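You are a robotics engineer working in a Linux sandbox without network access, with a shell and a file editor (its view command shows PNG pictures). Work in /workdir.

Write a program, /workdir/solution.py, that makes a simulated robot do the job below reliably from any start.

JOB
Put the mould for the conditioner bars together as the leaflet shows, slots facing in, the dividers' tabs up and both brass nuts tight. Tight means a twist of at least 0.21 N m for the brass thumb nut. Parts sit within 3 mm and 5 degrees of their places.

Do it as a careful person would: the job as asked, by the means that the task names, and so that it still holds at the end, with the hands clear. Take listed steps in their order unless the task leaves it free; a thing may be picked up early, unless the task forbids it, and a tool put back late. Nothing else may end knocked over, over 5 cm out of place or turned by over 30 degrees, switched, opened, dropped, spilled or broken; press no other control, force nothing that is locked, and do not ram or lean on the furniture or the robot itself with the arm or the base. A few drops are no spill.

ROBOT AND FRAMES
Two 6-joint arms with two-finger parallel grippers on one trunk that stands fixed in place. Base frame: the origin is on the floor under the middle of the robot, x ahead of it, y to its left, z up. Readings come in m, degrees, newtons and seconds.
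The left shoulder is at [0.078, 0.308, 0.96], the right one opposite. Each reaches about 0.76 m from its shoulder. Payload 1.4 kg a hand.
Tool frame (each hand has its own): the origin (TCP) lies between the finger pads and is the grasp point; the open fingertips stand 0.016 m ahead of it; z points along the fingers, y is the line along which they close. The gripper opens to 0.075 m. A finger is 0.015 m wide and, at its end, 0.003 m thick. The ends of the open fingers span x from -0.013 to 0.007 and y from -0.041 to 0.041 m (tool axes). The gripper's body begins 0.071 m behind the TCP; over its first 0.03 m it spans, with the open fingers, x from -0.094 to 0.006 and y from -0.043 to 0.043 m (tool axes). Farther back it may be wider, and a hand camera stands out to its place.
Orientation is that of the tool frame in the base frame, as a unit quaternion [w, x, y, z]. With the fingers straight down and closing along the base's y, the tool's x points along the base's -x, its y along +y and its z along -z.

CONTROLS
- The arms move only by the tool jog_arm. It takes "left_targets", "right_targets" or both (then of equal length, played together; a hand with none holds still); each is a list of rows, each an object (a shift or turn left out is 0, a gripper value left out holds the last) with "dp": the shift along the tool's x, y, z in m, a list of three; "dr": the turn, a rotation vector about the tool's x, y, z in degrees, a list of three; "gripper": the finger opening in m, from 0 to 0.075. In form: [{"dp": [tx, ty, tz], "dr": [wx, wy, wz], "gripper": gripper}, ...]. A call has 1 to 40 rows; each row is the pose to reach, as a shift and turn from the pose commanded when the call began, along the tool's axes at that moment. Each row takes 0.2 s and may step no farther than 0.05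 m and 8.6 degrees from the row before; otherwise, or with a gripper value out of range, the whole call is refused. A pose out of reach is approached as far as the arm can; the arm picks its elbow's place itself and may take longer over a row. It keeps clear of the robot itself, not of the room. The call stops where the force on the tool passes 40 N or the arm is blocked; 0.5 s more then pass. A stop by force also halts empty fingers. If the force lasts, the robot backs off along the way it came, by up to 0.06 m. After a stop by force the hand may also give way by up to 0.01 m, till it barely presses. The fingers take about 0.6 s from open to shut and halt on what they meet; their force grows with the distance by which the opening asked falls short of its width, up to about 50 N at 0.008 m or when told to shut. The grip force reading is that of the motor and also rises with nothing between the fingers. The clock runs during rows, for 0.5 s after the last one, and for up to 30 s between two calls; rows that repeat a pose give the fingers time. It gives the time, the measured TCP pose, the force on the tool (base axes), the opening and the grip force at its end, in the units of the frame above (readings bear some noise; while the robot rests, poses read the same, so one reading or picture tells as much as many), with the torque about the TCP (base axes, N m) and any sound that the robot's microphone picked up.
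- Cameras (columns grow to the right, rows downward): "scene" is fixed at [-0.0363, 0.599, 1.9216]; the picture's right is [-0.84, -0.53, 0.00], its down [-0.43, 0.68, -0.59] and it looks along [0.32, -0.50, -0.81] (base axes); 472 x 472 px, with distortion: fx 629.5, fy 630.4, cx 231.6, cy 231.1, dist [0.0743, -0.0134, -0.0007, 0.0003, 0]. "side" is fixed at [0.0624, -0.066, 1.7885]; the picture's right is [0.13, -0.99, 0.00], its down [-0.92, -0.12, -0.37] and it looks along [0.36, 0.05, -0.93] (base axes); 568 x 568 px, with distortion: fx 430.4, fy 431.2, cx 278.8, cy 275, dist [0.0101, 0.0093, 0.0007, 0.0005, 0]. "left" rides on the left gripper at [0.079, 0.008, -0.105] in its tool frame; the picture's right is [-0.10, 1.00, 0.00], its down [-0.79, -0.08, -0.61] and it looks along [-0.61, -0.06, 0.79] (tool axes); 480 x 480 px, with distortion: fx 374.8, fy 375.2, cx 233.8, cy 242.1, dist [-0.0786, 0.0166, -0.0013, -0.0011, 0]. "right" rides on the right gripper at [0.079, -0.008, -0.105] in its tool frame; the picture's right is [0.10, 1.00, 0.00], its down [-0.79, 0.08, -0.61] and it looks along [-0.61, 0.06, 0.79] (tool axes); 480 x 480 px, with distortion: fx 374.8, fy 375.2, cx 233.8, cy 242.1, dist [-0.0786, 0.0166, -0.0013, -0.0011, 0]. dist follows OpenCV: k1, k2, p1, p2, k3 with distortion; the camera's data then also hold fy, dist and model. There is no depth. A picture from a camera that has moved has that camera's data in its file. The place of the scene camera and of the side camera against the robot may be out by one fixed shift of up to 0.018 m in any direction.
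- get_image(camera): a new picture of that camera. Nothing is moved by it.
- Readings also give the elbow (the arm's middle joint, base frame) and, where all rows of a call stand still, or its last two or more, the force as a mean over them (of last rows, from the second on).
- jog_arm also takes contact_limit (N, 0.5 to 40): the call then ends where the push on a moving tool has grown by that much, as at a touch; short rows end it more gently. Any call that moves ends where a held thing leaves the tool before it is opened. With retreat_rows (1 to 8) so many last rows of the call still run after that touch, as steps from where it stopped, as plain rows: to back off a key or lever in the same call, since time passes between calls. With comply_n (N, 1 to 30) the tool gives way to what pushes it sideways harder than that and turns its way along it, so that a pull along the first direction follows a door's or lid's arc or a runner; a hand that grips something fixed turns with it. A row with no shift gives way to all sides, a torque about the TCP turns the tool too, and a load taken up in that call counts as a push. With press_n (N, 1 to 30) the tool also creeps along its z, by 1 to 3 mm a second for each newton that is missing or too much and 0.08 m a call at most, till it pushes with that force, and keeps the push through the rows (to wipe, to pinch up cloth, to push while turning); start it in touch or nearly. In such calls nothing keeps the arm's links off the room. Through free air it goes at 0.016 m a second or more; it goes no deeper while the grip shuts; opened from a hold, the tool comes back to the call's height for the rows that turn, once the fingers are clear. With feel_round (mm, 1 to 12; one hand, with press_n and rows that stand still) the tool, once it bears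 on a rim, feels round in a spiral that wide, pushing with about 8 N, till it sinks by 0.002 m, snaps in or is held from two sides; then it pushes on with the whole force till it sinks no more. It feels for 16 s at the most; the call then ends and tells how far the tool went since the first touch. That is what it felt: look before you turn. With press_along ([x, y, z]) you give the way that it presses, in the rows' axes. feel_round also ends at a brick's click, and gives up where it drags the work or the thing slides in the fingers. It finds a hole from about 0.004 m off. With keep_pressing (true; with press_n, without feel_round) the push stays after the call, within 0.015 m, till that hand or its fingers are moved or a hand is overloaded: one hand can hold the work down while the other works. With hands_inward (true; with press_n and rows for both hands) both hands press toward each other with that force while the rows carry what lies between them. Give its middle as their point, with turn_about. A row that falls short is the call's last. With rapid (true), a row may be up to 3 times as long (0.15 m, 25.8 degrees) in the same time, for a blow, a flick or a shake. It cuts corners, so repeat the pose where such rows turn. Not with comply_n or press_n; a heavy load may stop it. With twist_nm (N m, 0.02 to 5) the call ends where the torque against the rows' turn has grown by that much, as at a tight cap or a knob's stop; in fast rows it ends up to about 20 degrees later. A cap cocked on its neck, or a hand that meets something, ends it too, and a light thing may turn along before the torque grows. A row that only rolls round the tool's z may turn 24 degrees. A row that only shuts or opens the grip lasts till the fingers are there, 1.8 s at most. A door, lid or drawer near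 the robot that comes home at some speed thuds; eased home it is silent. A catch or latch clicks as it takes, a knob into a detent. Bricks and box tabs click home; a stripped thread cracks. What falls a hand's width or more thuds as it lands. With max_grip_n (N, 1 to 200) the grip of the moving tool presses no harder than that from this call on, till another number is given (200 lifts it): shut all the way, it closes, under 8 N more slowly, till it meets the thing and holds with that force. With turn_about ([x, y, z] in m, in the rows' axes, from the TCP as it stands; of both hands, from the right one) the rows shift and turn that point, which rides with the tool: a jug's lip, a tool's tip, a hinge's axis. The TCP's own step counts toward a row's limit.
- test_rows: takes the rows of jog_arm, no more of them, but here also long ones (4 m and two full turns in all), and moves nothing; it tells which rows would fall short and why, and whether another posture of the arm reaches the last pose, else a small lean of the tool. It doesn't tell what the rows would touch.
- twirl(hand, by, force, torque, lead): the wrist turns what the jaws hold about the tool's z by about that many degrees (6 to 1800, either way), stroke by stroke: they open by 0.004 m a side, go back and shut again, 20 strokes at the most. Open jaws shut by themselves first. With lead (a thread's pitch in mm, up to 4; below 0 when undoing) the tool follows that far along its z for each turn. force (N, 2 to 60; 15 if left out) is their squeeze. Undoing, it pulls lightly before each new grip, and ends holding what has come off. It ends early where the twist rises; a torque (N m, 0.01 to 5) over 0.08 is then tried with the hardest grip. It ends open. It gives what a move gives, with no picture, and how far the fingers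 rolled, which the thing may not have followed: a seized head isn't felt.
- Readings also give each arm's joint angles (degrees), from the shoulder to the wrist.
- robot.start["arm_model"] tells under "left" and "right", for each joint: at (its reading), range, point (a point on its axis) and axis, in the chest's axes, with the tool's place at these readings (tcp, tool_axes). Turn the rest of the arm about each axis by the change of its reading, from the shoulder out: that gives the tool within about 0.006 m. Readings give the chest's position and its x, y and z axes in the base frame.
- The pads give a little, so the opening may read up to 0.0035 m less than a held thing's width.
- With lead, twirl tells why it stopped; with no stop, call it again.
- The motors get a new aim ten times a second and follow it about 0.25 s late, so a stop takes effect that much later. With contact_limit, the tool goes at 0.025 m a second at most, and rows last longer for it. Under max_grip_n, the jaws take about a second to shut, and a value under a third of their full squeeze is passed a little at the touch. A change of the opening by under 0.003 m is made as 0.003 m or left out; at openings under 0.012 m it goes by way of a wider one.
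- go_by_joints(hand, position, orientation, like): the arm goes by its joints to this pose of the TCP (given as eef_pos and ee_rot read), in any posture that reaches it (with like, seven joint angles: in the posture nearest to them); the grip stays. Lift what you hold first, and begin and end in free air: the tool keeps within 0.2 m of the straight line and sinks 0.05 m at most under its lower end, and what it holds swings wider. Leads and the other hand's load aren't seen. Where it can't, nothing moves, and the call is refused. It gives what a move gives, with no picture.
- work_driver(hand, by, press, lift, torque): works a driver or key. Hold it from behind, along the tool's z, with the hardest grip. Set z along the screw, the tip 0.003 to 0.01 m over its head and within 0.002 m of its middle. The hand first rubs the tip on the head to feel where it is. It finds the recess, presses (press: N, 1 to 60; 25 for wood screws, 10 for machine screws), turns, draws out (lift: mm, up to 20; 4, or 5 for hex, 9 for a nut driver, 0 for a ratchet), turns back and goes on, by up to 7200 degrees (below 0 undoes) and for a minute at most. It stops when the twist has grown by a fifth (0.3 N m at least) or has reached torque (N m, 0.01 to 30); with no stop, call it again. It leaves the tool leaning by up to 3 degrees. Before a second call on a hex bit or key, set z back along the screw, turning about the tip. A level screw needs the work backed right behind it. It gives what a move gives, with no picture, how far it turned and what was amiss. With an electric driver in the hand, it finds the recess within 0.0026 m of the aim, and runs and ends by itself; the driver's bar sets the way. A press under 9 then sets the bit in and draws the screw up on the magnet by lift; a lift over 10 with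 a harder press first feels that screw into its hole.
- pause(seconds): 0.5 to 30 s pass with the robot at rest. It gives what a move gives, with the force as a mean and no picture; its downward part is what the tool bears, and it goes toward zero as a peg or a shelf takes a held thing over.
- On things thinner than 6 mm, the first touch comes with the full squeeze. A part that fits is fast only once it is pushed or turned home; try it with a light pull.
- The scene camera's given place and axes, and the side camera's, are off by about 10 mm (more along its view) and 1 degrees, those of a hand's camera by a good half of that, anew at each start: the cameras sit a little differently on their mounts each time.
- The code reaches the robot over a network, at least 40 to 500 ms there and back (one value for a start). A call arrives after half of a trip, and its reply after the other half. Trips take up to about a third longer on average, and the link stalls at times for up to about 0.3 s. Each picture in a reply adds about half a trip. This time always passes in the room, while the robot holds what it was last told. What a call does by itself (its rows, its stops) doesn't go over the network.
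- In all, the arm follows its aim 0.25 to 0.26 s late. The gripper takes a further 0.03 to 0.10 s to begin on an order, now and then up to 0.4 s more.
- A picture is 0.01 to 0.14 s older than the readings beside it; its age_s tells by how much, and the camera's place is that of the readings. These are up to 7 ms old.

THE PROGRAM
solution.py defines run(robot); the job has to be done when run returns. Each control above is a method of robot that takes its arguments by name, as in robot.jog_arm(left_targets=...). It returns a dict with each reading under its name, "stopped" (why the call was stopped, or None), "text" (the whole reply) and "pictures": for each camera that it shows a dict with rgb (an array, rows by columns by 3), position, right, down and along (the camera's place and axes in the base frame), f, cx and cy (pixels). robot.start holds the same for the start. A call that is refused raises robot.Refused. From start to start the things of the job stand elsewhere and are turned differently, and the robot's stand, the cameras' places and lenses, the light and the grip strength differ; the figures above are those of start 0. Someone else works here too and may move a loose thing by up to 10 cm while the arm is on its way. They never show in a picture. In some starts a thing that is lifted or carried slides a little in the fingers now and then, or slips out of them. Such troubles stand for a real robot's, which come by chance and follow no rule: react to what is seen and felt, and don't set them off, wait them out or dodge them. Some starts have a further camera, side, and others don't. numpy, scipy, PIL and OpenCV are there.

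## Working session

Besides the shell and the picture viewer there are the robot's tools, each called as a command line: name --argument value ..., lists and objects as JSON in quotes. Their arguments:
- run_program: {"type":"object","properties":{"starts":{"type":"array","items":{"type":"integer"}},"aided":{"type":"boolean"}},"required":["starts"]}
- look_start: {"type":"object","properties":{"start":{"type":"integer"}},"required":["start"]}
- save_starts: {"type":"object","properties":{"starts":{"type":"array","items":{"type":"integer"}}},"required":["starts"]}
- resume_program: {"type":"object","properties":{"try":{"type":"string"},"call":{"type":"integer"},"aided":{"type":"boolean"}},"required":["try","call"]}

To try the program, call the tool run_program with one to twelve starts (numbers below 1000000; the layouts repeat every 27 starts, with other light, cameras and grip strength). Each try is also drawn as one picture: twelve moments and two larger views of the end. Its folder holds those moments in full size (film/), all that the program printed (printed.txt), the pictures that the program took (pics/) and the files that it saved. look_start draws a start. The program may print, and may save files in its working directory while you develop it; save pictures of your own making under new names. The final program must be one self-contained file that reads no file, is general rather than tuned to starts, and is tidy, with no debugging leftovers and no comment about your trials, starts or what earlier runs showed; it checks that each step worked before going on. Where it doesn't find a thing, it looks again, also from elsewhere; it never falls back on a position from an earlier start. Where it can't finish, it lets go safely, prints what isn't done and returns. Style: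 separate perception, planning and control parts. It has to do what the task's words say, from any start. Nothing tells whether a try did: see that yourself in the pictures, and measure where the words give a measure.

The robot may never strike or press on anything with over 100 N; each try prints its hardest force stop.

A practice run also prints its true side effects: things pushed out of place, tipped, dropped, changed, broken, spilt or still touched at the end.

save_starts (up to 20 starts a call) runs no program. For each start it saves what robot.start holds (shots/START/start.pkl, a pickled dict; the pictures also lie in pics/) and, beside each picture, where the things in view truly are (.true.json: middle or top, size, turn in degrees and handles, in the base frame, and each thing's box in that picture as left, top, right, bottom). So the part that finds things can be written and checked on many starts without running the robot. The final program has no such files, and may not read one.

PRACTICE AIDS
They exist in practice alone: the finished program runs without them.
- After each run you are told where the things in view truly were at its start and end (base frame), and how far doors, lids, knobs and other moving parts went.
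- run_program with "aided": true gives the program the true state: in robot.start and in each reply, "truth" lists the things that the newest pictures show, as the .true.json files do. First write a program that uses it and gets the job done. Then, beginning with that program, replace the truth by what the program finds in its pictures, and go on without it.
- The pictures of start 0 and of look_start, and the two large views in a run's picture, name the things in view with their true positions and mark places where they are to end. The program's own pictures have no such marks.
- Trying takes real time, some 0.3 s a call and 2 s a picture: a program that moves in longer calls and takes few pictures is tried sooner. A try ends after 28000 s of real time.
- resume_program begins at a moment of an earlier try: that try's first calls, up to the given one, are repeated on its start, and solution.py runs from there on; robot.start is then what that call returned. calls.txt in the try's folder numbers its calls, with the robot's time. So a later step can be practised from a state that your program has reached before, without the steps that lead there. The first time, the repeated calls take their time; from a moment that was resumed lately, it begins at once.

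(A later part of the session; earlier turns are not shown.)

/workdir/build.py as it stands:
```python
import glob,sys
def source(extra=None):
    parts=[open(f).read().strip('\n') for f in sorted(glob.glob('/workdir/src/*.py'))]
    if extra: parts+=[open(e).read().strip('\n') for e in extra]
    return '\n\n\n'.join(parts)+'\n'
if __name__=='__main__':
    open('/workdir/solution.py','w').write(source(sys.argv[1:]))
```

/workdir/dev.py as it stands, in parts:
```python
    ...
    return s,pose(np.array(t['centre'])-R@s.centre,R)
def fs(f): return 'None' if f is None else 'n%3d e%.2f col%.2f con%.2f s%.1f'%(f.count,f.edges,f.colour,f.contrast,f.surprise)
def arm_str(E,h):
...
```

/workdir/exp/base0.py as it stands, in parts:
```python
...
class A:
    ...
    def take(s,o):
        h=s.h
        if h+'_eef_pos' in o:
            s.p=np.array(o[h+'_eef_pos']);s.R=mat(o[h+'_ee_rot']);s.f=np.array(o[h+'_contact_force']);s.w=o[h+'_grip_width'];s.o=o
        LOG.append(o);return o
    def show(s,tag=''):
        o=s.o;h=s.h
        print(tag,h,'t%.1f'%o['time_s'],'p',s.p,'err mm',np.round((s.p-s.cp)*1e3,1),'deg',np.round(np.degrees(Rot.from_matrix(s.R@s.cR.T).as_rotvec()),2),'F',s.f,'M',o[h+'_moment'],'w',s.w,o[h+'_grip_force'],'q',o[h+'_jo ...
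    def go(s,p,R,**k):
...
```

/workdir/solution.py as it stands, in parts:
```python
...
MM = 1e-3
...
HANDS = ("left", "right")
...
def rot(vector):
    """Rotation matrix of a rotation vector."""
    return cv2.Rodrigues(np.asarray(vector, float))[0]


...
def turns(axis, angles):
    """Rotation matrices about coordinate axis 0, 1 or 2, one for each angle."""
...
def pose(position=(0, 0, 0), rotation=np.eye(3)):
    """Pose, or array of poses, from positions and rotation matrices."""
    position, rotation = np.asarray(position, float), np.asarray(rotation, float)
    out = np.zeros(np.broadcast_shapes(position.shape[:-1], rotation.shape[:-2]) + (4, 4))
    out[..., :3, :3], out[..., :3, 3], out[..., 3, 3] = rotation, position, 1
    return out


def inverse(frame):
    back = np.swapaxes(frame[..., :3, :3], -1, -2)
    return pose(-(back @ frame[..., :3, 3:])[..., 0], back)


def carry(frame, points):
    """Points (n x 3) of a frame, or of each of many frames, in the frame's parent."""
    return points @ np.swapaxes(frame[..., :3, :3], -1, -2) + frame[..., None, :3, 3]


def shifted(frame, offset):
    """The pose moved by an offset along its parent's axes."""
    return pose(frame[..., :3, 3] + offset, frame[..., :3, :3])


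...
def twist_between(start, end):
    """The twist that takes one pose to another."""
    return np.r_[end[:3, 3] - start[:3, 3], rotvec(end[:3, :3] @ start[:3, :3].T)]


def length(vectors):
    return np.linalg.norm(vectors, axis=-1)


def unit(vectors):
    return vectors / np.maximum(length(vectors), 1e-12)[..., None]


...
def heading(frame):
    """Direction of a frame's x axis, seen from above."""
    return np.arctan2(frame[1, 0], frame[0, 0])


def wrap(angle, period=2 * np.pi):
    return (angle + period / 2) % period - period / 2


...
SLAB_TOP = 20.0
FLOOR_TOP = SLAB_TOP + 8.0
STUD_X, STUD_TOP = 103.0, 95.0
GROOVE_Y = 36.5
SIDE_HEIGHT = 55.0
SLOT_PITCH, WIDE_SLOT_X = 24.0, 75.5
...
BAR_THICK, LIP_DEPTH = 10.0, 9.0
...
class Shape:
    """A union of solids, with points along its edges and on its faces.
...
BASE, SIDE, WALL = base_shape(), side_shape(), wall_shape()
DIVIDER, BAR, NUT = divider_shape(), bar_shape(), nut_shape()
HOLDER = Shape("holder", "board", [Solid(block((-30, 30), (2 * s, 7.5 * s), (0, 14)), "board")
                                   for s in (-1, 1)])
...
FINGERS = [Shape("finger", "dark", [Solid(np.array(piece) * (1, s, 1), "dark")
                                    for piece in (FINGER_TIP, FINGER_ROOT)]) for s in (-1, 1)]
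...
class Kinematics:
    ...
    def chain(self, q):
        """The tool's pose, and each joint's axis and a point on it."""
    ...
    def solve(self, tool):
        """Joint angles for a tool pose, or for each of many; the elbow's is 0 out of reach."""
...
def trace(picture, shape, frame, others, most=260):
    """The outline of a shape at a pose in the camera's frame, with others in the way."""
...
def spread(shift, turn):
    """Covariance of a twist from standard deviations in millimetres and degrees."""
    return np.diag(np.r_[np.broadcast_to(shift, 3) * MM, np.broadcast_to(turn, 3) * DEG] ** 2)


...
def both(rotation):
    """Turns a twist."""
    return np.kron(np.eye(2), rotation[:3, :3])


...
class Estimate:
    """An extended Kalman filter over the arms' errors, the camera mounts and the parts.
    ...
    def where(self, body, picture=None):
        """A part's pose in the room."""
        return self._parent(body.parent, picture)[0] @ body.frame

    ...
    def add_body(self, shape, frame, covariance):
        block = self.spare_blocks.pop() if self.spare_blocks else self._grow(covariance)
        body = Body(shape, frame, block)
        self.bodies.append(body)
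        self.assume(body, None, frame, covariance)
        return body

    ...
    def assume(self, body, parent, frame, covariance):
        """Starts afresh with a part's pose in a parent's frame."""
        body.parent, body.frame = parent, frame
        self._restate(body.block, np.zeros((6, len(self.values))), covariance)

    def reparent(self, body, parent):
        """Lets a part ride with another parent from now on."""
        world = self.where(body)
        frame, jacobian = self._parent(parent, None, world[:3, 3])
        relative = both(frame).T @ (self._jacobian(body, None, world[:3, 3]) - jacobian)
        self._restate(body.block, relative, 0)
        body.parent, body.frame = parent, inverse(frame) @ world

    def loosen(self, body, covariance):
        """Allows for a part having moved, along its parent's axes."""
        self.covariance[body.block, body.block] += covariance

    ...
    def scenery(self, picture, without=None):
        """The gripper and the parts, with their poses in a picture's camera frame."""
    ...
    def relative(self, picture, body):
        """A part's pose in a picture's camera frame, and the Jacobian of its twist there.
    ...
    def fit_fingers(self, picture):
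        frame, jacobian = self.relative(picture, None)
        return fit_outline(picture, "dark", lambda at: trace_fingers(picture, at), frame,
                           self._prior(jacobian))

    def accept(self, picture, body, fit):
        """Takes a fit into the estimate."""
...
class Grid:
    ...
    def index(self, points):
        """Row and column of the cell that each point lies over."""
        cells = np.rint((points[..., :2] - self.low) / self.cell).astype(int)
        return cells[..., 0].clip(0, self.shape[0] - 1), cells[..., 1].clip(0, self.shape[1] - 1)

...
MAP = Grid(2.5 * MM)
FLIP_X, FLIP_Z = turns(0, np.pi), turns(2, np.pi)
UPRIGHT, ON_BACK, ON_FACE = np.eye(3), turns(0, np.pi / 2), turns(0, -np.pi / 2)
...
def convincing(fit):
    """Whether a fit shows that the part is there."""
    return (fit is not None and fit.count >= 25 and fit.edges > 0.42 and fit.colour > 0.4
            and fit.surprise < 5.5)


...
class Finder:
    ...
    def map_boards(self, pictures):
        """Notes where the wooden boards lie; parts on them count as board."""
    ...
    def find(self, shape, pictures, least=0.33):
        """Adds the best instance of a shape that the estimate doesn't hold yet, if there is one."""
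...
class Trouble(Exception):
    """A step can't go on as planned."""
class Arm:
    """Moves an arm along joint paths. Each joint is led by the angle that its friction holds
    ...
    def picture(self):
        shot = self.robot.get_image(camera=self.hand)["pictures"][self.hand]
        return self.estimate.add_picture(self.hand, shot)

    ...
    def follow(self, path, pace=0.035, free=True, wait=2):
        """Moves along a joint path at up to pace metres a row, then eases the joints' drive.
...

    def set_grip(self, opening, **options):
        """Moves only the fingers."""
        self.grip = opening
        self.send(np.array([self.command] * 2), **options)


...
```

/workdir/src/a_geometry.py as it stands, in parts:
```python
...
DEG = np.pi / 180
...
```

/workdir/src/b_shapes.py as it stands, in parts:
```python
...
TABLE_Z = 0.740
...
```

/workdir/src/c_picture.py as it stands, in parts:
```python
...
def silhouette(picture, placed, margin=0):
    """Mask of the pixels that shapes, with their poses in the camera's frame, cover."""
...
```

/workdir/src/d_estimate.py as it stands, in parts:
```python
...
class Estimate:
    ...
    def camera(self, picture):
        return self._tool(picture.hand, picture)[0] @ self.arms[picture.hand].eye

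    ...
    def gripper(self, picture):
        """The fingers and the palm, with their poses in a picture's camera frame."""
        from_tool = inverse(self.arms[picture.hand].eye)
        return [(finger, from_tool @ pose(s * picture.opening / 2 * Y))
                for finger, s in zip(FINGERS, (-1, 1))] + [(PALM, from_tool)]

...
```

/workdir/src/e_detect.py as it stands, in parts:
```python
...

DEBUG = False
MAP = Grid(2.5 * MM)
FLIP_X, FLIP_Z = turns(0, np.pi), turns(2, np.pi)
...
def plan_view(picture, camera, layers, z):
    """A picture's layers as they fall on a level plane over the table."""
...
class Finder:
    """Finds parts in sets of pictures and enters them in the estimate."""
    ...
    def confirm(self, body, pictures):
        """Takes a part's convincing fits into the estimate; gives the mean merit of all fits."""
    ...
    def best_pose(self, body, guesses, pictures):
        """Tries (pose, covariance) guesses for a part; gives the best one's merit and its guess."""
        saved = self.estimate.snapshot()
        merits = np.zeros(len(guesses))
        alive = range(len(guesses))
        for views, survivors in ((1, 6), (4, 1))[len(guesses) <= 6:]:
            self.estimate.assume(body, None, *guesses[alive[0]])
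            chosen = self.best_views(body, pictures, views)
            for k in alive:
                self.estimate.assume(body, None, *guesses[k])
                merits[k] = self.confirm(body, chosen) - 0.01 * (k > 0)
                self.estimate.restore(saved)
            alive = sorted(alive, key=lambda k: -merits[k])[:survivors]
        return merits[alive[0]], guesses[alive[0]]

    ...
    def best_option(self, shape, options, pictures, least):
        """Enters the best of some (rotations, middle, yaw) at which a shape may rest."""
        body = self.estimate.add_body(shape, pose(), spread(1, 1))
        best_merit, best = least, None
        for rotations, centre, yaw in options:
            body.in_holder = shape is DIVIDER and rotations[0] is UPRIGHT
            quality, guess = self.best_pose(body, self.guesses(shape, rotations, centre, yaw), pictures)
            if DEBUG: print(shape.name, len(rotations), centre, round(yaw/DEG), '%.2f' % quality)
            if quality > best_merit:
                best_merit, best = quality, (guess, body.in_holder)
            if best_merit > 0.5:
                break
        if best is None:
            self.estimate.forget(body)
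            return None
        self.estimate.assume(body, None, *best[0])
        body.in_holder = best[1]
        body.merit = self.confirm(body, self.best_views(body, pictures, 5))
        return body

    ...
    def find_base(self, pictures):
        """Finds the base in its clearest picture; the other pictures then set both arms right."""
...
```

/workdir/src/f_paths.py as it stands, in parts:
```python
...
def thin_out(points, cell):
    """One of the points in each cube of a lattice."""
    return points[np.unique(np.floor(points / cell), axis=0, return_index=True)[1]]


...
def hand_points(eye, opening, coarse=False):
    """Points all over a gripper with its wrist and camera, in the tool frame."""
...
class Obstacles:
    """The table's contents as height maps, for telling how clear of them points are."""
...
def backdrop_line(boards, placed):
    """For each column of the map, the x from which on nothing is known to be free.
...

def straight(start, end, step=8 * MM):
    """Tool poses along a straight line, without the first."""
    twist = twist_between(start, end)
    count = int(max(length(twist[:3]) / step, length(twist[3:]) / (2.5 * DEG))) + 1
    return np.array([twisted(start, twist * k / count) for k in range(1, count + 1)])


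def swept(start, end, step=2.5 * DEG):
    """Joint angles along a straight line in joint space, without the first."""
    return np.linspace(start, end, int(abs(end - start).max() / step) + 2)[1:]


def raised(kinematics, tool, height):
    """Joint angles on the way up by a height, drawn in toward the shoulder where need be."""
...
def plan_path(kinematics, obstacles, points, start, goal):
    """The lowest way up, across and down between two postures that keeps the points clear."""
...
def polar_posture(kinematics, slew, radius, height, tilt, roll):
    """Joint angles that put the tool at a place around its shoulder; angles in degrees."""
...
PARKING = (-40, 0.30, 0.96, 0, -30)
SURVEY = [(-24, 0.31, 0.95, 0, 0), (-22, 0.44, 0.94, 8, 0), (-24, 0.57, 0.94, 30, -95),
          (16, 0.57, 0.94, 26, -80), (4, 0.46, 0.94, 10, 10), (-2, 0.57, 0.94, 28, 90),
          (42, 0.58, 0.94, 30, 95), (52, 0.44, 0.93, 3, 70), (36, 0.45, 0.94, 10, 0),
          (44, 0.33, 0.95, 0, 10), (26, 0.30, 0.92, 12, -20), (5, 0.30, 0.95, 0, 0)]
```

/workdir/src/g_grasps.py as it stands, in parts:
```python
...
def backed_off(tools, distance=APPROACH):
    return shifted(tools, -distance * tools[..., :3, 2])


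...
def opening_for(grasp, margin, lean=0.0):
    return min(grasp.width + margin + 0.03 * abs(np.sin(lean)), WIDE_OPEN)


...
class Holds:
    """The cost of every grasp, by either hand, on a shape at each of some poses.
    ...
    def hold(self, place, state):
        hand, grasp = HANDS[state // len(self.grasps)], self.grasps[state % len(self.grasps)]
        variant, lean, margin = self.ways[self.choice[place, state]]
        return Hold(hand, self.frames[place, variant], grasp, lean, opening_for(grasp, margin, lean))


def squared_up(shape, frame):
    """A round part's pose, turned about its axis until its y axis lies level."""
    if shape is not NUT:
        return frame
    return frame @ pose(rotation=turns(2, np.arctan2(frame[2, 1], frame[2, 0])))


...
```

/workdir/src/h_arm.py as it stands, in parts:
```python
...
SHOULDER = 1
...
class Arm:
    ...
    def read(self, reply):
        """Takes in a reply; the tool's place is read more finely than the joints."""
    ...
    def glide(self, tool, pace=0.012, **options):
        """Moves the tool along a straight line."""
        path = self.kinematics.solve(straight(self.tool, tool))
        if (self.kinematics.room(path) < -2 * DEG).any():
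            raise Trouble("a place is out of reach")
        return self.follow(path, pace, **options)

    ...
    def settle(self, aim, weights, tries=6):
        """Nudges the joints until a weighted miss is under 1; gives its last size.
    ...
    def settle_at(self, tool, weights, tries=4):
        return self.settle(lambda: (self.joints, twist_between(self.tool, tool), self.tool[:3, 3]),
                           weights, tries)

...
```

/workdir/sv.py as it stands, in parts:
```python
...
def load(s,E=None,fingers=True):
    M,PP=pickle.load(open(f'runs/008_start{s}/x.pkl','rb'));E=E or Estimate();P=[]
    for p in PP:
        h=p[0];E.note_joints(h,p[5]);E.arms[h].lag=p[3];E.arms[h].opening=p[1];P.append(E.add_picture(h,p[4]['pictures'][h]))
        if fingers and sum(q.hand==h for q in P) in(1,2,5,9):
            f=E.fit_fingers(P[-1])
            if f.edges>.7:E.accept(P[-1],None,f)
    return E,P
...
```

```bash
cd /workdir && python - <<'EOF'
import json
d=json.load(open('shots/20/pics/000_scene.true.json'))
print(d.keys())
for t in d['things']: print({k:v for k,v in t.items() if k not in('box',)})
EOF
ls v | head -50
```

```text
dict_keys(['time_s', 'things'])
{'name': 'mould base', 'centre': [0.465, -0.021, 0.787], 'size': [0.26, 0.124, 0.095], 'yaw': 83.0, 'tilt': 0, 'foot_top_z': [0.74, 0.835]}
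{'name': 'slotted side', 'centre': [0.626, 0.385, 0.775], 'size': [0.24, 0.014, 0.055], 'yaw': 95.0, 'tilt': 0, 'foot_top_z': [0.748, 0.803]}
{'name': 'end wall', 'centre': [0.563, -0.256, 0.771], 'size': [0.01, 0.067, 0.047], 'yaw': -85.0, 'tilt': 0, 'foot_top_z': [0.748, 0.795]}
{'name': 'clamp bar', 'centre': [0.466, 0.398, 0.757], 'size': [0.034, 0.104, 0.019], 'yaw': 70.0, 'tilt': 0, 'foot_top_z': [0.748, 0.767]}
{'name': 'slotted side', 'centre': [0.58, 0.366, 0.775], 'size': [0.24, 0.014, 0.055], 'yaw': 98.0, 'tilt': 0, 'foot_top_z': [0.748, 0.803]}
{'name': 'end wall', 'centre': [0.569, -0.325, 0.771], 'size': [0.01, 0.067, 0.047], 'yaw': -85.0, 'tilt': 0, 'foot_top_z': [0.748, 0.795]}
{'name': 'clamp bar', 'centre': [0.352, 0.297, 0.754], 'size': [0.034, 0.104, 0.019], 'yaw': 143.0, 'tilt': 5, 'foot_top_z': [0.74, 0.767]}
{'name': 'pink divider', 'centre': [0.415, -0.229, 0.783], 'size': [0.003, 0.067, 0.071], 'yaw': -85.0, 'tilt': 0, 'foot_top_z': [0.748, 0.819]}
{'name': 'pink divider', 'centre': [0.419, -0.278, 0.783], 'size': [0.003, 0.067, 0.071], 'yaw': -85.0, 'tilt': 0, 'foot_top_z': [0.748, 0.819]}
{'name': 'pink divider', 'centre': [0.424, -0.328, 0.783], 'size': [0.003, 0.067, 0.071], 'yaw': -85.0, 'tilt': 0, 'foot_top_z': [0.748, 0.819]}
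{'name': 'pink divider', 'centre': [0.428, -0.378, 0.783], 'size': [0.003, 0.067, 0.071], 'yaw': -85.0, 'tilt': 0, 'foot_top_z': [0.748, 0.819]}
{'name': 'pink divider', 'centre': [0.433, -0.428, 0.783], 'size': [0.003, 0.067, 0.071], 'yaw': -85.0, 'tilt': 0, 'foot_top_z': [0.748, 0.819]}
{'name': 'brass thumb nut', 'centre': [0.357, 0.162, 0.752], 'size': [0.028, 0.028, 0.02], 'yaw': -71.0, 'tilt': 56, 'foot_top_z': [0.732, 0.772]}
{'name': 'brass thumb nut', 'centre': [0.424, 0.173, 0.758], 'size': [0.028, 0.028, 0.02], 'yaw': 24.0, 'tilt': 0, 'foot_top_z': [0.748, 0.768]}
{'name': 'parts board', 'centre': [0.509, 0.304, 0.744], 'size': [0.27, 0.31, 0.008], 'yaw': -85.0, 'tilt': 0, 'foot_top_z': [0.74, 0.748]}
{'name': 'parts board', 'centre': [0.483, -0.323, 0.751], 'size': [0.27, 0.31, 0.022], 'yaw': -85.0, 'tilt': 0, 'foot_top_z': [0.74, 0.762]}
a.png
b.png
boards10.png
boards12.png
boards13.png
boards14.png
boards17.png
boards18.png
boards20.png
boards25.png
boards26.png
boards3.png
boards5.png
boards8.png
col.pkl
fit0.pkl
fit14.pkl
fit17.pkl
fit25.pkl
fit3.pkl
fit8.pkl
loose.pkl
m0.png
m1.png
prof
ref.pkl
t6.txt
x.pkl
```

```bash
cd /workdir && df -h . | tail -1 && ls runs/008_start3 runs/008_start3/pics | head -20 && python - <<'EOF'
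import re
p='src/e_detect.py';s=open(p).read()
s=s.replace("DEBUG = False\n","")
s=s.replace("            if DEBUG: print(shape.name, len(rotations), centre, round(yaw/DEG), '%.2f' % quality)\n","")
s=s.replace("body.merit = self.confirm(","self.confirm(")
open(p,'w').write(s)
EOF
cat > /tmp/t.py <<'EOF'
import sys;sys.path.insert(0,'/workdir')
from sv import *
ims=[]
for s in (3,12,20,26):
    E,P=load(s);F=Finder(E);F.find_base(P)
    acc=0
    for p in P:
        clear=(~silhouette(p,E.gripper(p),6)).astype('f4')
        acc=acc+plan_view(p,E.camera(p),np.dstack([p.rgb*clear[...,None],clear]),TABLE_Z)
    im=(acc[...,:3]/(acc[...,3:]+1e-3))[::-1,::-1,::-1].astype('u1');ims.append(np.ascontiguousarray(im))
cv2.imwrite('/workdir/v/a.png',np.vstack([np.hstack(ims[:2]),np.hstack(ims[2:])]))
EOF
python /tmp/t.py
```

```text
/dev/vda        252G  3.0G   79G   4% /
runs/008_start3:
calls.txt
film
film.png
pics
printed.txt
solution.py
x.pkl

runs/008_start3/pics:
000_left.json
000_left.png
000_right.json
000_right.png
000_scene.json
000_scene.png
000_side.json
000_side.png
005_left.json
005_left.png
```

View /workdir/v/a.png

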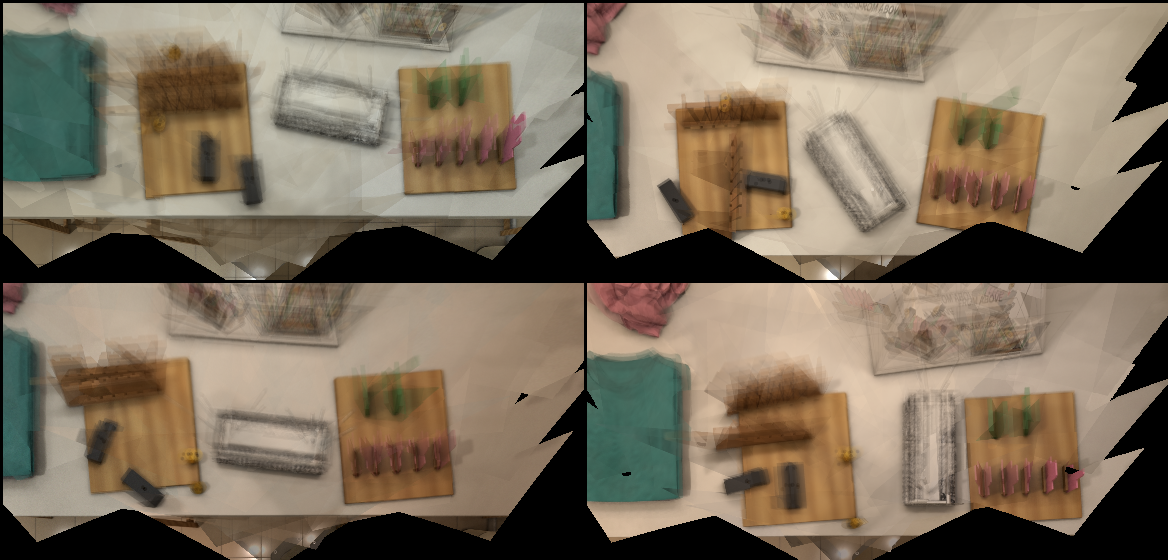

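```bash
cd /workdir && cat > src/i_cell.py <<'EOF'
# ======================================================================================
# Control: moving about the table and looking at it
# ======================================================================================

PARTS = {SIDE: 2, WALL: 2, DIVIDER: 5, BAR: 2, NUT: 2}


class Cell:
    """The robot at its table: what it knows, and how it moves and looks about."""

    def __init__(self, robot):
        self.estimate = Estimate()
        self.arms = {hand: Arm(robot, hand, self.estimate) for hand in HANDS}
        self.finder = Finder(self.estimate)
        self.base = None
        self.backdrop = np.full(MAP.shape[1], 0.6)
        self.table = np.zeros(MAP.shape, bool)

    def bodies(self, shape):
        return [body for body in self.estimate.bodies if body.shape is shape]

    def held(self, arm):
        return next((body for body in self.estimate.bodies if body.parent == arm.hand), None)

    def placed(self, *without):
        """The shapes on the table with their poses."""
        return [(shape, self.estimate.where(body)) for body in self.estimate.bodies
                for shape in [body.shape] * (body not in without) + [HOLDER] * body.in_holder
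                if body.parent not in HANDS]

    def obstacles(self, *without):
        return Obstacles(self.finder.boards, self.backdrop, self.placed(*without))

    # ---- moving

    def outline(self, arm):
        """Points all over a hand and what it holds, in the tool frame."""
        body = self.held(arm)
        if body is None:
            return hand_points(arm.state.eye, max(arm.grip, arm.state.opening), coarse=True)
        load = carry(body.frame, thin_out(body.shape.points, 8 * MM))
        return np.vstack([hand_points(arm.state.eye, arm.state.opening, coarse=True), load])

    def travel(self, arm, joints):
        """Takes a hand to a posture, clear of everything."""
        path = plan_path(arm.kinematics, self.obstacles(), self.outline(arm), arm.joints, joints)
        if path is None:
            raise Trouble("there is no clear way")
        if not arm.follow(path):
            raise Trouble(f"the {arm.hand} arm was stopped: {arm.reply['stopped']}")

    def park(self, arm):
        goal = polar_posture(arm.kinematics, *PARKING)
        if abs(arm.joints - goal).max() > 20 * DEG:
            self.travel(arm, goal)

    def use(self, hand):
        """Gives an arm, with the other one out of its way."""
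        self.park(self.arms[HANDS[hand == "left"]])
        return self.arms[hand]

    # ---- looking

    def check_fingers(self, picture):
        """Finds a camera's true mount from how it shows the open fingers."""
        fit = self.estimate.fit_fingers(picture)
        if fit and fit.edges > 0.7:
            self.estimate.accept(picture, None, fit)

    def sweep(self, arm, postures):
        """Takes pictures from high postures, and ends parked."""
        pictures = []
        for posture in postures + [PARKING]:
            if not arm.follow(swept(arm.joints, polar_posture(arm.kinematics, *posture))):
                raise Trouble(f"the {arm.hand} arm was stopped: {arm.reply['stopped']}")
            if posture is not PARKING:
                pictures.append(arm.picture())
                if len(pictures) in (1, 2, 5, 9):
                    self.check_fingers(pictures[-1])
        return pictures

    def survey(self):
        """Finds the base, the boards and the parts."""
        for arm in self.arms.values():
            self.sweep(arm, [])
        pictures = [picture for arm in self.arms.values() for picture in self.sweep(arm, SURVEY)]
        self.base = self.finder.find_base(pictures)
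        if self.base is None:
            raise Trouble("the base wasn't found")
        self.finder.map_boards(pictures)
        for shape, count in PARTS.items():
            self.finder.find(shape, pictures, count)
        self.backdrop = backdrop_line(self.finder.boards, self.placed())
        self.table = table_top(self.finder.boards, self.backdrop, self.estimate.where(self.base))

    def sight(self, picture, body, attempts=3):
        """Takes a part's fit to a picture into the estimate, if it convinces."""
        fit = self.estimate.fit(picture, body, attempts)
        if convincing(fit):
            self.estimate.accept(picture, body, fit)
        return convincing(fit)
EOF
python - <<'EOF'
p='/workdir/src/f_paths.py';s=open(p).read()
s=s.replace('''def straight(start''','''def table_top(boards, backdrop, base):
    """Mask of where the table is known to be, from what rests on it."""
    resting_points = np.vstack([MAP.points[boards], carry(base, BASE.corners)[:, :2]])
    low, high = resting_points.min(0), resting_points.max(0)
    x, y = MAP.points[..., 0], MAP.points[..., 1]
    return boards | (x > low[0] + 5 * MM) & (x < backdrop) & (y > low[1]) & (y < high[1])


def straight(start''')
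open(p,'w').write(s)
EOF
cat > src/g_seats.py <<'EOF'
# ======================================================================================
# Planning: where the parts belong
# ======================================================================================

ACROSS = turns(2, np.pi / 2)
# The leaflet's steps: each part's shape and its pose on the base.
STEPS = ([(SIDE, pose((0, s * GROOVE_Y * MM, SLAB_TOP * MM), turn)) for s, turn in ((-1, UPRIGHT), (1, FLIP_Z))]
         + [(WALL, pose((s * WIDE_SLOT_X * MM, 0, FLOOR_TOP * MM), ACROSS)) for s in (-1, 1)]
         + [(DIVIDER, pose((k * SLOT_PITCH * MM, 0, FLOOR_TOP * MM), ACROSS)) for k in range(-2, 3)]
         + [(BAR, pose((s * STUD_X * MM, 0, (SLAB_TOP + SIDE_HEIGHT) * MM), ACROSS)) for s in (-1, 1)]
         + [(NUT, pose((s * STUD_X * MM, 0, (SLAB_TOP + SIDE_HEIGHT + BAR_THICK) * MM))) for s in (-1, 1)])
# How far above its seat each part first meets what guides it.
ENTRY = {SIDE: 11.2 * MM, WALL: 47 * MM, DIVIDER: 47 * MM, BAR: 22 * MM, NUT: 12 * MM}


def true_seat(shape, seat, sides):
    """A seat on the base; that of a plate lies between the slots of the sides as they stand."""
    if shape not in (WALL, DIVIDER):
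        return seat
    slots = [carry(side.frame, np.array([carry(inverse(side.seat), seat[None, :3, 3])[0]
                                         * (1, 0, 1) + 4.5 * MM * Y]))[0] for side in sides]
    across = (slots[1] - slots[0]) * np.sign((slots[1] - slots[0]) @ seat[:3, 0])
    return pose(np.r_[np.mean(slots, 0)[:2], seat[2, 3]], turns(2, np.arctan2(across[1], across[0])))
EOF
cat > src/j_skills.py <<'EOF'
# ======================================================================================
# Control: picking, putting down and inserting
# ======================================================================================

GRIP_FORCE = 25
HOVER = 7 * MM


def tolerance(frame, shift, turn):
    """Weights for a twist in the room, from what may be missed along a frame's axes."""
    return np.diag(np.diag(spread(shift, turn)) ** -0.5) @ both(frame).T


def in_fingers(frame, grasp):
    """A part's pose in the tool frame once the fingers have centred it and turned it square."""
    contact = carry(frame, grasp.contact[None])[0]
    closing = frame[:3, :3] @ grasp.tool[:3, 1]
    axis = np.cross(closing, Y)
    swing = rot(unit(axis) * np.arctan2(length(axis), closing[1]))
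    return pose(contact * (1, 0, 1), swing) @ shifted(frame, -contact)


class Missed(Trouble):
    """A part isn't where it was thought to be."""


class Skills:
    """What the hands do with parts."""

    def __init__(self, cell):
        self.cell, self.estimate = cell, cell.estimate

    def pick(self, body, hold):
        """Takes a part and lifts it clear."""
        cell, estimate = self.cell, self.estimate
        arm = cell.use(hold.hand)
        planned = estimate.where(body)
        arm.grip = hold.opening
        cell.travel(arm, arm.kinematics.solve(backed_off(hold.tool)))

        def target():
            now = estimate.where(body)
            if body.shape is NUT:
                return shifted(hold.tool, np.diff(carry(np.array([planned, now]), NUT.centre[None]), axis=0)[0, 0])
            return now @ inverse(planned) @ hold.tool

        estimate.loosen(body, spread((1.5, 1.5, 0.3), (0.3, 0.3, 1)))
        if not cell.sight(arm.picture(), body):
            raise Missed(f"the {body.shape.name} has gone")
        arm.settle_at(backed_off(target()), tolerance(hold.tool, (3, 2, 8), (3, 4, 3)), tries=2)
        arm.glide(target(), free=False)
        arm.settle_at(target(), tolerance(hold.tool, (2, 1.5, 2), (3, 4, 2)), tries=3)
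        symmetry = inverse(planned) @ hold.frame
        frame = inverse(arm.tool) @ target() @ inverse(hold.tool) @ hold.frame
        arm.set_grip(0.0, max_grip_n=GRIP_FORCE)
        if abs(arm.state.opening - hold.grasp.width + 1 * MM) > 2.5 * MM:
            raise Missed(f"the {body.shape.name} wasn't gripped well")
        if body.in_holder:
            holder = estimate.add_body(HOLDER, estimate.where(body), spread(1, 1))
            body.in_holder = False
        estimate.assume(body, arm.hand, in_fingers(frame, hold.grasp), spread((2.5, 0.7, 2.5), (1.5, 4, 1.5)))
        arm.follow(raised(arm.kinematics, arm.tool, 0.03)[1:], pace=0.015, free=False)
        cell.sight(arm.picture(), body)
        return arm

    def look_at_work(self, arm, body):
        """Fits the base, the sides on it and the held part to one new picture."""
        picture = arm.picture()
        self.estimate.loosen(body, spread((0.7, 0.1, 0.7), (0.2, 1, 0.2)))
        self.cell.sight(picture, self.cell.base)
        for side in self.cell.bodies(SIDE):
            if side.seat is not None:
                self.cell.sight(picture, side)
        return self.cell.sight(picture, body)

    def insert(self, arm, body, seat):
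        """Lowers a held part into its seat, given as a function, and lets go."""
        cell, estimate, entry = self.cell, self.estimate, ENTRY[body.shape]
        kinematics = arm.kinematics

        def tool_at(height):
            return shifted(estimate.where(cell.base) @ seat(), height * Z) @ inverse(body.frame)

        def on_arc(joints, height):
            """These joint angles with the shoulder turned till the part is at a height over its seat."""
            joints = joints.copy()
            for _ in range(3):
                tool, axes, points = kinematics.chain(joints)
                foot = (tool @ body.frame)[:3, 3]
                rate = np.cross(axes[SHOULDER], foot - points[SHOULDER])[2]
                joints[SHOULDER] += ((tool_at(height) @ body.frame)[2, 3] - foot[2]) / rate
            return joints

        def landing():
            joints = on_arc(arm.joints, entry)
            part = kinematics.tool(joints) @ body.frame
            return joints, twist_between(part, tool_at(entry) @ body.frame), part[:3, 3]

        cell.travel(arm, kinematics.solve(tool_at(entry + 0.022)))
        self.look_at_work(arm, body)
        arm.follow(on_arc(kinematics.solve(tool_at(entry)), entry + HOVER)[None])
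        weights = tolerance(estimate.where(cell.base) @ seat(), *FITS[body.shape])
        for _ in range(2):
            self.look_at_work(arm, body)
            arm.settle(landing, weights)
        arm.follow(on_arc(arm.joints, entry - 7 * MM)[None], pace=0.005, free=False)
        arm.glide(tool_at(-3 * MM), free=False)
        return twist_between(tool_at(0) @ body.frame, estimate.where(body))

    def release(self, arm, body, grasp):
        arm.set_grip(opening_for(grasp, RELEASE_MARGIN))
        self.estimate.reparent(body, None)
        arm.glide(backed_off(arm.tool), free=False)


# What a part may miss as it enters: shifts (mm) and turns (degrees) along its own axes.
FITS = {SIDE: ((1.2, 0.9, 50), (2, 0.8, 0.4)), WALL: ((1.0, 0.7, 50), (2, 2, 1)),
        DIVIDER: ((1.0, 0.7, 50), (2, 2, 1)), BAR: ((0.6, 0.6, 50), (2, 2, 1.5)),
        NUT: ((0.6, 0.6, 50), (1.5, 1.5, 90))}
EOF
cat > exp/harness.py <<'EOF'
import pickle,time as _time,io as _io,os as _os,functools as _ft,traceback as _tb
np.set_printoptions(precision=2,suppress=True,linewidth=200)
_LOG=[None];_ROBOT=[None]
def log(*a):
    print('[%d]'%_ROBOT[0].n,*a,file=_LOG[0],flush=True)
class Logged:
    def __init__(s,r,n=0): s.r=r;s.start=r.start;s.Refused=r.Refused;s.n=n;s.t=_time.time();s.spent=0;s.truth=r.start.get('truth');s.time=0
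    def __getattr__(s,name):
        def f(**k):
            t=_time.time();o=getattr(s.r,name)(**k);s.spent+=_time.time()-t;s.n+=1;s.time=o.get('time_s',s.time)
            if o.get('truth'): s.truth=o['truth']
            if name!='get_image':
                extra=[l for l in o['text'].split('\n') if not l.startswith(('time_s','left','right','chest'))]
                if extra or o.get('stopped'): log('   REPLY',name,o.get('stopped'),extra)
            return o
        return f
class _P(pickle.Pickler):
    def __init__(s,f): super().__init__(f);s.ids={id(v):k for k,v in globals().items() if isinstance(v,Shape) or (isinstance(v,type) and v.__module__==Shape.__module__)}
    def persistent_id(s,o):
        if isinstance(o,Logged): return 'robot'
        if isinstance(o,Grasp): return 'g%s %d'%[(s.ids[id(sh)],i) for sh,gs in GRASPS.items() for i,g in enumerate(gs) if g is o][0]
        return s.ids.get(id(o))
class _U(pickle.Unpickler):
    def persistent_load(s,k):
        if k=='robot': return _ROBOT[0]
        if k[0]=='g' and ' ' in k: return GRASPS[globals()[k[1:].split()[0]]][int(k.split()[1])]
        return globals()[k]
def checkpoint(state,what=''):
    with open('ck%d.pkl'%_ROBOT[0].n,'wb') as f:_P(f).dump(state)
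    log('CHECKPOINT',what)
def restore_checkpoint(path):
    _ROBOT[0].n=int(path.split('ck')[-1].split('.')[0]);return _U(open(path,'rb')).load()
_NAMES={'mould base':BASE,'slotted side':SIDE,'end wall':WALL,'pink divider':DIVIDER,'clamp bar':BAR,'brass thumb nut':NUT}
def truth_error(E,b):
    T=_ROBOT[0].truth
    if not T: return ''
    T=T['things'] if isinstance(T,dict) else T
    F=E.where(b);c=carry(F,b.shape.centre[None])[0];ts=[t for t in T if _NAMES.get(t['name']) is b.shape]
    if not ts: return ''
    t=min(ts,key=lambda t:length(c-t['centre']))
    return 'est-true %s yaw %.1f tilt %.0f/%d'%(((c-t['centre'])/MM).round(1),wrap(heading(F)-(t['yaw']+(90 if b.shape in(WALL,DIVIDER,BAR) else 0))*DEG,np.pi)/DEG,np.arccos(F[2,2].clip(-1,1))/DEG,t['tilt'])
def tw(t): return '%s %s'%((t[:3]/MM).round(1),(t[3:]/DEG).round(1))
def fs(f): return 'None' if f is None else 'n%3d e%.2f col%.2f con%.2f s%.1f'%(f.count,f.edges,f.colour,f.contrast,f.surprise)
def after(cls,name):
    def deco(g):
        old=getattr(cls,name)
        def new(*a,**k):
            return g(old,*a,**k)
        setattr(cls,name,new)
    return deco
def overlay(E,pic,scale=2):
    im=(255*(pic.rgb[...,::-1]/255)**.75).astype('u1');im=cv2.resize(im,None,fx=scale,fy=scale,interpolation=cv2.INTER_CUBIC);placed=E.scenery(pic)
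    for i,(s,f) in enumerate(placed):
        if length(f[:3,3])>.4: continue
        for u in trace(pic,s,f,placed[:i]+placed[i+1:],most=500).pixels: cv2.circle(im,tuple(np.rint(((u+.5)*scale-.5)*16).astype(int)),11,(0,255,0),-1,cv2.LINE_AA,4)
    return im
_PENDING=[]
def flush_overlay():
    while _PENDING:
        E,pic,n=_PENDING.pop();_os.makedirs('ov',exist_ok=True)
        with open('ov/%03d.pkl'%n,'wb') as f:_P(f).dump((dict(f=pic.focal[0],fy=pic.focal[1],cx=pic.centre[0],cy=pic.centre[1],dist=pic.distortion,rgb=pic.rgb.astype('u1')),[(s.name,FINGERS.index(s) if s in FINGERS else 0,f) for s,f in E.scenery(pic)]))
@after(Arm,'picture')
def _(old,arm):
    flush_overlay();p=old(arm);_PENDING.append((arm.estimate,p,_ROBOT[0].n));return p
@after(Arm,'send')
def _(old,arm,*a,**k):
    flush_overlay();return old(arm,*a,**k)
@after(Arm,'follow')
def _(old,arm,path,*a,**k):
    q0=arm.joints;r=old(arm,path,*a,**k);h=arm.hand
    log('   follow',h[0],'d',((path[-1]-q0)/DEG).round(2),'miss',((arm.joints-path[-1])/DEG).round(2),tw(twist_between(arm.kinematics.tool(path[-1]),arm.tool)),'F',arm.reply[h+'_contact_force'],'w',arm.state.opening);return r
@after(Arm,'set_grip')
def _(old,arm,o,**k):
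    t=arm.tool;old(arm,o,**k);log('  grip',o,'->',arm.state.opening,arm.reply[arm.hand+'_grip_force'],'moved',tw(twist_between(t,arm.tool)))
@after(Arm,'settle')
def _(old,arm,aim,w,*a,**k):
    m=aim()[1];r=old(arm,aim,w,*a,**k);log('  settle',tw(m),'->',tw(aim()[1]),'%.1f'%r);return r
@after(Cell,'sight')
def _(old,cell,pic,b,*a,**k):
    E=cell.estimate;f0=E.relative(pic,b)[0];fits=[];fit=E.fit
    E.fit=lambda *a,**k:(fits.append(fit(*a,**k)),fits[-1])[1]
    try:r=old(cell,pic,b,*a,**k)
    finally: del E.fit
    log('  sight',b.shape.name,r,fs(fits[-1]),'shift',tw(both(E.camera(pic))@twist_between(f0,E.relative(pic,b)[0])),truth_error(E,b));return r
def harness(main):
    def run(robot):
        _LOG[0]=open('log.txt','w');_ROBOT[0]=Logged(robot)
        try: main(_ROBOT[0])
        except Exception: log(_tb.format_exc());print(_tb.format_exc()[-600:])
        finally: flush_overlay();r=_ROBOT[0];print('calls',r.n,'sim %.0f real %.0f robot %.0f'%(r.time,_time.time()-r.t,r.spent))
    return run
EOF
cat > exp/x2.py <<'EOF'
def transfer(cell,sk,shape,seat0):
    E=cell.estimate;arms={h:a.state for h,a in cell.arms.items()}
    sides=[b for b in cell.bodies(SIDE) if b.seat is not None]
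    seat=lambda:true_seat(shape,seat0,sides)
    best=None
    for b in cell.bodies(shape):
        if b.seat is not None: continue
        obs=cell.obstacles(b);t=_time.time()
        start=Holds(arms,obs,shape,squared_up(shape,E.where(b))[None],0.02,np.array([OPEN_MARGIN,.014]),LEANS)
        goal=Holds(arms,obs,shape,(E.where(cell.base)@seat())[None],ENTRY[shape]+0.02,np.array([RELEASE_MARGIN]))
        tot=start.costs[0]+goal.costs[0];k=tot.argmin();log('plan',shape.name,tot[k],start.costs.min(),goal.costs.min(),'%.1fs'%(_time.time()-t))
        if best is None or tot[k]<best[0]: best=(tot[k],b,start.hold(0,k),goal.hold(0,k))
    c,b,take,leave=best
    if not np.isfinite(c): print('no plan',shape.name);return False
    log('TRANSFER',shape.name,take.hand,'lean',take.lean/DEG,'contact',take.grasp.contact,'q',cell.arms[take.hand].kinematics.solve(np.array([take.tool,leave.tool]))/DEG)
    arm=sk.pick(b,take)
    sym=inverse(E.where(cell.base)@seat())@leave.frame
    r=sk.insert(arm,b,lambda:seat()@sym);log('INSERTED',tw(r));print(shape.name,tw(r))
    if shape is NUT: return arm,b
    sk.release(arm,b,take.grasp)
    E.reparent(b,cell.base);b.seat=seat0@sym;E.loosen(b,spread(2,2));p=arm.picture();cell.sight(p,cell.base);cell.sight(p,b)
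    log('SEATED',tw(twist_between(b.seat,b.frame)))
    return True
def main(robot):
    cell=Cell(robot);cell.survey();sk=Skills(cell)
    for b in cell.estimate.bodies: log(b.shape.name,truth_error(cell.estimate,b))
    for i,(shape,seat) in enumerate(STEPS[:11]):
        checkpoint((cell,i),shape.name)
        transfer(cell,sk,shape,seat)
run=harness(main)
EOF
python build.py exp/harness.py exp/x2.py && python -c "
import solution" && cat > /tmp/t.py <<'EOF'
import sys;sys.path.insert(0,'/workdir')
from sv import *
exec(open('/workdir/exp/harness.py').read())
class R: 
    n=0;truth=None
_ROBOT[0]=R();_LOG[0]=sys.stdout
for s in (20,3,5):
    E,P=load(s);F=Finder(E);base=F.find_base(P);F.map_boards(P)
    for sh,n in PARTS.items():F.find(sh,P,n)
    c=Cell.__new__(Cell);c.estimate=E;c.finder=F;c.base=base;c.backdrop=backdrop_line(F.boards,c.placed());c.table=table_top(F.boards,c.backdrop,E.where(base))
    with open(f'/workdir/v/cell{s}.pkl','wb') as f:_P(f).dump(c)
    for shape,seat in STEPS[::2]:
      for b in c.bodies(shape)[:2]:
        obs=c.obstacles(b);t=time.time()
        start=Holds(E.arms,obs,shape,squared_up(shape,E.where(b))[None],0.02,np.array([OPEN_MARGIN,.014]),LEANS)
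        goal=Holds(E.arms,obs,shape,(E.where(base)@seat)[None],ENTRY[shape]+0.02,np.array([RELEASE_MARGIN]))
        tot=start.costs[0]+goal.costs[0];k=tot.argmin();print(s,shape.name,'%.2f %.2f %.2f'%(tot[k],start.costs.min(),goal.costs.min()),start.hold(0,k).hand,'%.1fs'%(time.time()-t))
EOF
python /tmp/t.py
```

```text
20 side 0.82 0.26 0.15 left 0.3s
20 side 1.77 1.07 0.15 left 0.3s
20 end wall 0.62 0.06 0.38 right 0.0s
20 end wall 0.62 0.05 0.38 right 0.0s
20 divider 0.09 0.03 0.06 right 0.0s
20 divider 0.09 0.03 0.06 right 0.0s
20 divider 0.13 0.03 0.07 right 0.0s
20 divider 0.13 0.03 0.07 right 0.0s
20 divider 0.22 0.03 0.07 right 0.0s
20 divider 0.22 0.03 0.07 right 0.0s
20 clamp bar 0.09 0.02 0.07 left 0.1s
20 clamp bar 0.19 0.03 0.07 left 0.1s
20 nut 0.21 0.02 0.12 left 0.8s
20 nut 0.40 0.11 0.12 left 0.7s
3 side inf 0.61 inf left 0.2s
3 side inf 0.32 inf left 0.3s
3 end wall 1.39 1.01 0.38 right 0.0s
3 end wall 0.91 0.53 0.38 right 0.0s
3 divider 0.25 0.05 0.13 right 0.0s
3 divider 0.25 0.06 0.13 right 0.0s
3 divider 0.28 0.05 0.16 right 0.0s
3 divider 0.29 0.06 0.16 right 0.0s
3 divider 0.43 0.05 0.22 right 0.0s
3 divider 0.43 0.06 0.22 right 0.0s
3 clamp bar 0.71 0.02 0.35 right 0.1s
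3 clamp bar 0.67 0.04 0.35 right 0.1s
3 nut inf 0.26 0.33 left 0.5s
3 nut inf inf 0.33 left 0.2s
5 side 0.99 0.12 0.09 left 0.3s
5 side 1.42 0.61 0.09 left 0.2s
5 end wall 0.62 0.03 0.27 right 0.0s
5 end wall 0.63 0.04 0.27 right 0.0s
5 divider 0.04 0.02 0.02 right 0.0s
5 divider 0.04 0.01 0.02 right 0.0s
5 divider 0.07 0.02 0.05 right 0.0s
5 divider 0.07 0.01 0.05 right 0.1s
5 divider 0.18 0.02 0.12 right 0.0s
5 divider 0.16 0.01 0.12 right 0.0s
5 clamp bar 0.74 0.07 0.22 left 0.1s
5 clamp bar 0.51 0.08 0.22 left 0.1s
5 nut 0.48 0.08 0.19 left 0.6s
5 nut 0.61 0.06 0.19 left 0.6s
```

run_program --starts '[20,5]' --aided true

```text
start 20: the program ran to its end; ended at 392 s after 227 calls; force stops 0; side effects: none; picture: runs/009_start20/film.png
truly, at the start (base frame, m): mould base middle [0.465, -0.021, 0.787], turned 83.0 degrees; slotted side middle [0.626, 0.385, 0.775], turned 95.0 degrees; end wall middle [0.563, -0.256, 0.771], turned -85.0 degrees; clamp bar middle [0.466, 0.398, 0.757], turned 70.0 degrees; slotted side middle [0.58, 0.366, 0.775], turned 98.0 degrees; end wall middle [0.569, -0.325, 0.771], turned -85.0 degrees; clamp bar middle [0.352, 0.297, 0.754], turned 143.0 degrees; pink divider middle [0.415, -0.229, 0.783], turned -85.0 degrees; pink divider middle [0.419, -0.278, 0.783], turned -85.0 degrees; pink divider middle [0.424, -0.328, 0.783], turned -85.0 degrees; pink divider middle [0.428, -0.378, 0.783], turned -85.0 degrees; pink divider middle [0.433, -0.428, 0.783], turned -85.0 degrees; brass thumb nut middle [0.357, 0.162, 0.752], turned -71.0 degrees; brass thumb nut middle [0.424, 0.173, 0.758], turned 24.0 degrees; parts board middle [0.509, 0.304, 0.744], turned -85.0 degrees; parts board middle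 [0.483, -0.323, 0.751], turned -85.0 degrees
truly, at the end (base frame, m): mould base middle [0.465, -0.021, 0.787], turned 83.0 degrees; slotted side middle [0.429, -0.017, 0.788], turned 83.0 degrees; end wall middle [0.456, -0.096, 0.792], turned -96.0 degrees; clamp bar middle [0.466, 0.398, 0.757], turned 70.0 degrees; slotted side middle [0.501, -0.026, 0.788], turned -97.0 degrees; end wall middle [0.475, 0.054, 0.792], turned -97.0 degrees; clamp bar middle [0.352, 0.297, 0.754], turned 143.0 degrees; pink divider middle [0.462, -0.045, 0.804], turned -96.0 degrees; pink divider middle [0.459, -0.069, 0.804], turned -97.0 degrees; pink divider middle [0.471, 0.026, 0.804], turned -97.0 degrees; pink divider middle [0.467, 0.002, 0.804], turned -97.0 degrees; pink divider middle [0.465, -0.022, 0.804], turned -97.0 degrees; brass thumb nut middle [0.357, 0.162, 0.752], turned -71.0 degrees; brass thumb nut middle [0.424, 0.173, 0.758], turned 24.0 degrees; parts board middle [0.509, 0.305, 0.744], turned -85.0 degrees; leaflet middle [0.815, 0.017, 0.873], turned -94.0 degrees
side [-1.  -0.6  2.1] [-0.7  0.7  0.1]
side [-0.2  0.8  4.1] [-0.1 -0.2  0.1]
end wall [0.  0.2 2. ] [ 0. -0.  0.]
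end wall [-0.6  0.7  2.9] [ 0.4  0.3 -0.2]
divider [-0.1  0.5  1.8] [-0.2  0.1  0. ]
divider [-0.3 -0.6  2.1] [ 0.  -0.1 -0. ]
divider [-0.5 -0.   2.6] [-0.1  0.3 -0.2]
divider [-0.6 -0.5  3. ] [ 0.1 -0.1 -0.2]
divider [0.3 0.4 3.2] [ 0.2 -0.1 -0.1]
no plan clamp bar
no plan clamp bar
calls 227 sim 392 real 1018 robot 982

start 5: the program ran to its end; ended at 292 s after 138 calls; force stops 1, the hardest at 40 N; side effects: mould end1 is still touched; picture: runs/009_start5/film.png
truly, at the start (base frame, m): mould base middle [0.462, -0.054, 0.787], turned -158.0 degrees; slotted side middle [0.651, 0.083, 0.774], turned 79.0 degrees; end wall middle [0.565, -0.267, 0.771], turned -81.0 degrees; clamp bar middle [0.404, 0.308, 0.757], turned -83.0 degrees; slotted side middle [0.527, 0.323, 0.775], turned -98.0 degrees; end wall middle [0.576, -0.336, 0.771], turned -81.0 degrees; clamp bar middle [0.366, 0.224, 0.754], turned 111.0 degrees; pink divider middle [0.416, -0.25, 0.783], turned -81.0 degrees; pink divider middle [0.424, -0.299, 0.783], turned -81.0 degrees; pink divider middle [0.432, -0.349, 0.783], turned -81.0 degrees; pink divider middle [0.44, -0.398, 0.783], turned -81.0 degrees; pink divider middle [0.447, -0.447, 0.783], turned -81.0 degrees; brass thumb nut middle [0.523, 0.158, 0.758], turned -61.0 degrees; brass thumb nut middle [0.453, 0.265, 0.758], turned -131.0 degrees; parts board middle [0.485, 0.228, 0.744], turned -83.0 degrees; parts board middle [0.491, -0.339, 0.751], turned -81.0 degrees
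truly, at the end (base frame, m): mould base middle [0.462, -0.054, 0.787], turned -158.0 degrees; slotted side middle [0.448, -0.021, 0.788], turned 22.0 degrees; end wall middle [0.392, -0.083, 0.791], turned 22.0 degrees; clamp bar middle [0.404, 0.308, 0.757], turned -83.0 degrees; slotted side middle [0.476, -0.088, 0.788], turned -157.0 degrees; end wall middle [0.539, -0.018, 0.839], turned 22.0 degrees; clamp bar middle [0.366, 0.224, 0.754], turned 111.0 degrees; pink divider middle [0.416, -0.25, 0.783], turned -81.0 degrees; pink divider middle [0.424, -0.299, 0.783], turned -81.0 degrees; pink divider middle [0.432, -0.349, 0.783], turned -81.0 degrees; pink divider middle [0.44, -0.398, 0.783], turned -81.0 degrees; pink divider middle [0.447, -0.448, 0.783], turned -81.0 degrees; brass thumb nut middle [0.524, 0.158, 0.758], turned -61.0 degrees; brass thumb nut middle [0.453, 0.265, 0.758], turned -131.0 degrees; parts board middle [0.485, 0.228, 0.744], turned -83.0 degrees; leaflet middle [0.833, -0.124, 0.873], turned -90.0 degrees
side [-1.6 -0.2  3.8] [-0.2  0.3 -0.1]
side [-0.8 -0.8  2.9] [-0.1 -0.1 -0.1]
end wall [1.2 1.8 1.4] [0.2 0.1 0.1]
9, in transfer
    r=sk.insert(arm,b,lambda:seat()@sym);log('INSERTED',tw(r));print(shape.name,tw(r))
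  File "solution.py", line 2116, in insert
    cell.travel(arm, kinematics.solve(tool_at(entry + 0.022)))
    ~~~~~~~~~~~^^^^^^^^^^^^^^^^^^^^^^^^^^^^^^^^^^^^^^^^^^^^^^^
  File "solution.py", line 1964, in travel
    raise Trouble(f"the {arm.hand} arm was stopped: {arm.reply['stopped']}")
<run_path>.Trouble: the right arm was stopped: stopped in row 23 (right hand): the force on the tool passed its limit at 40 N (the readings are from after the stop); the commanded pose is now the measured one

calls 138 sim 292 real 613 robot 569
```

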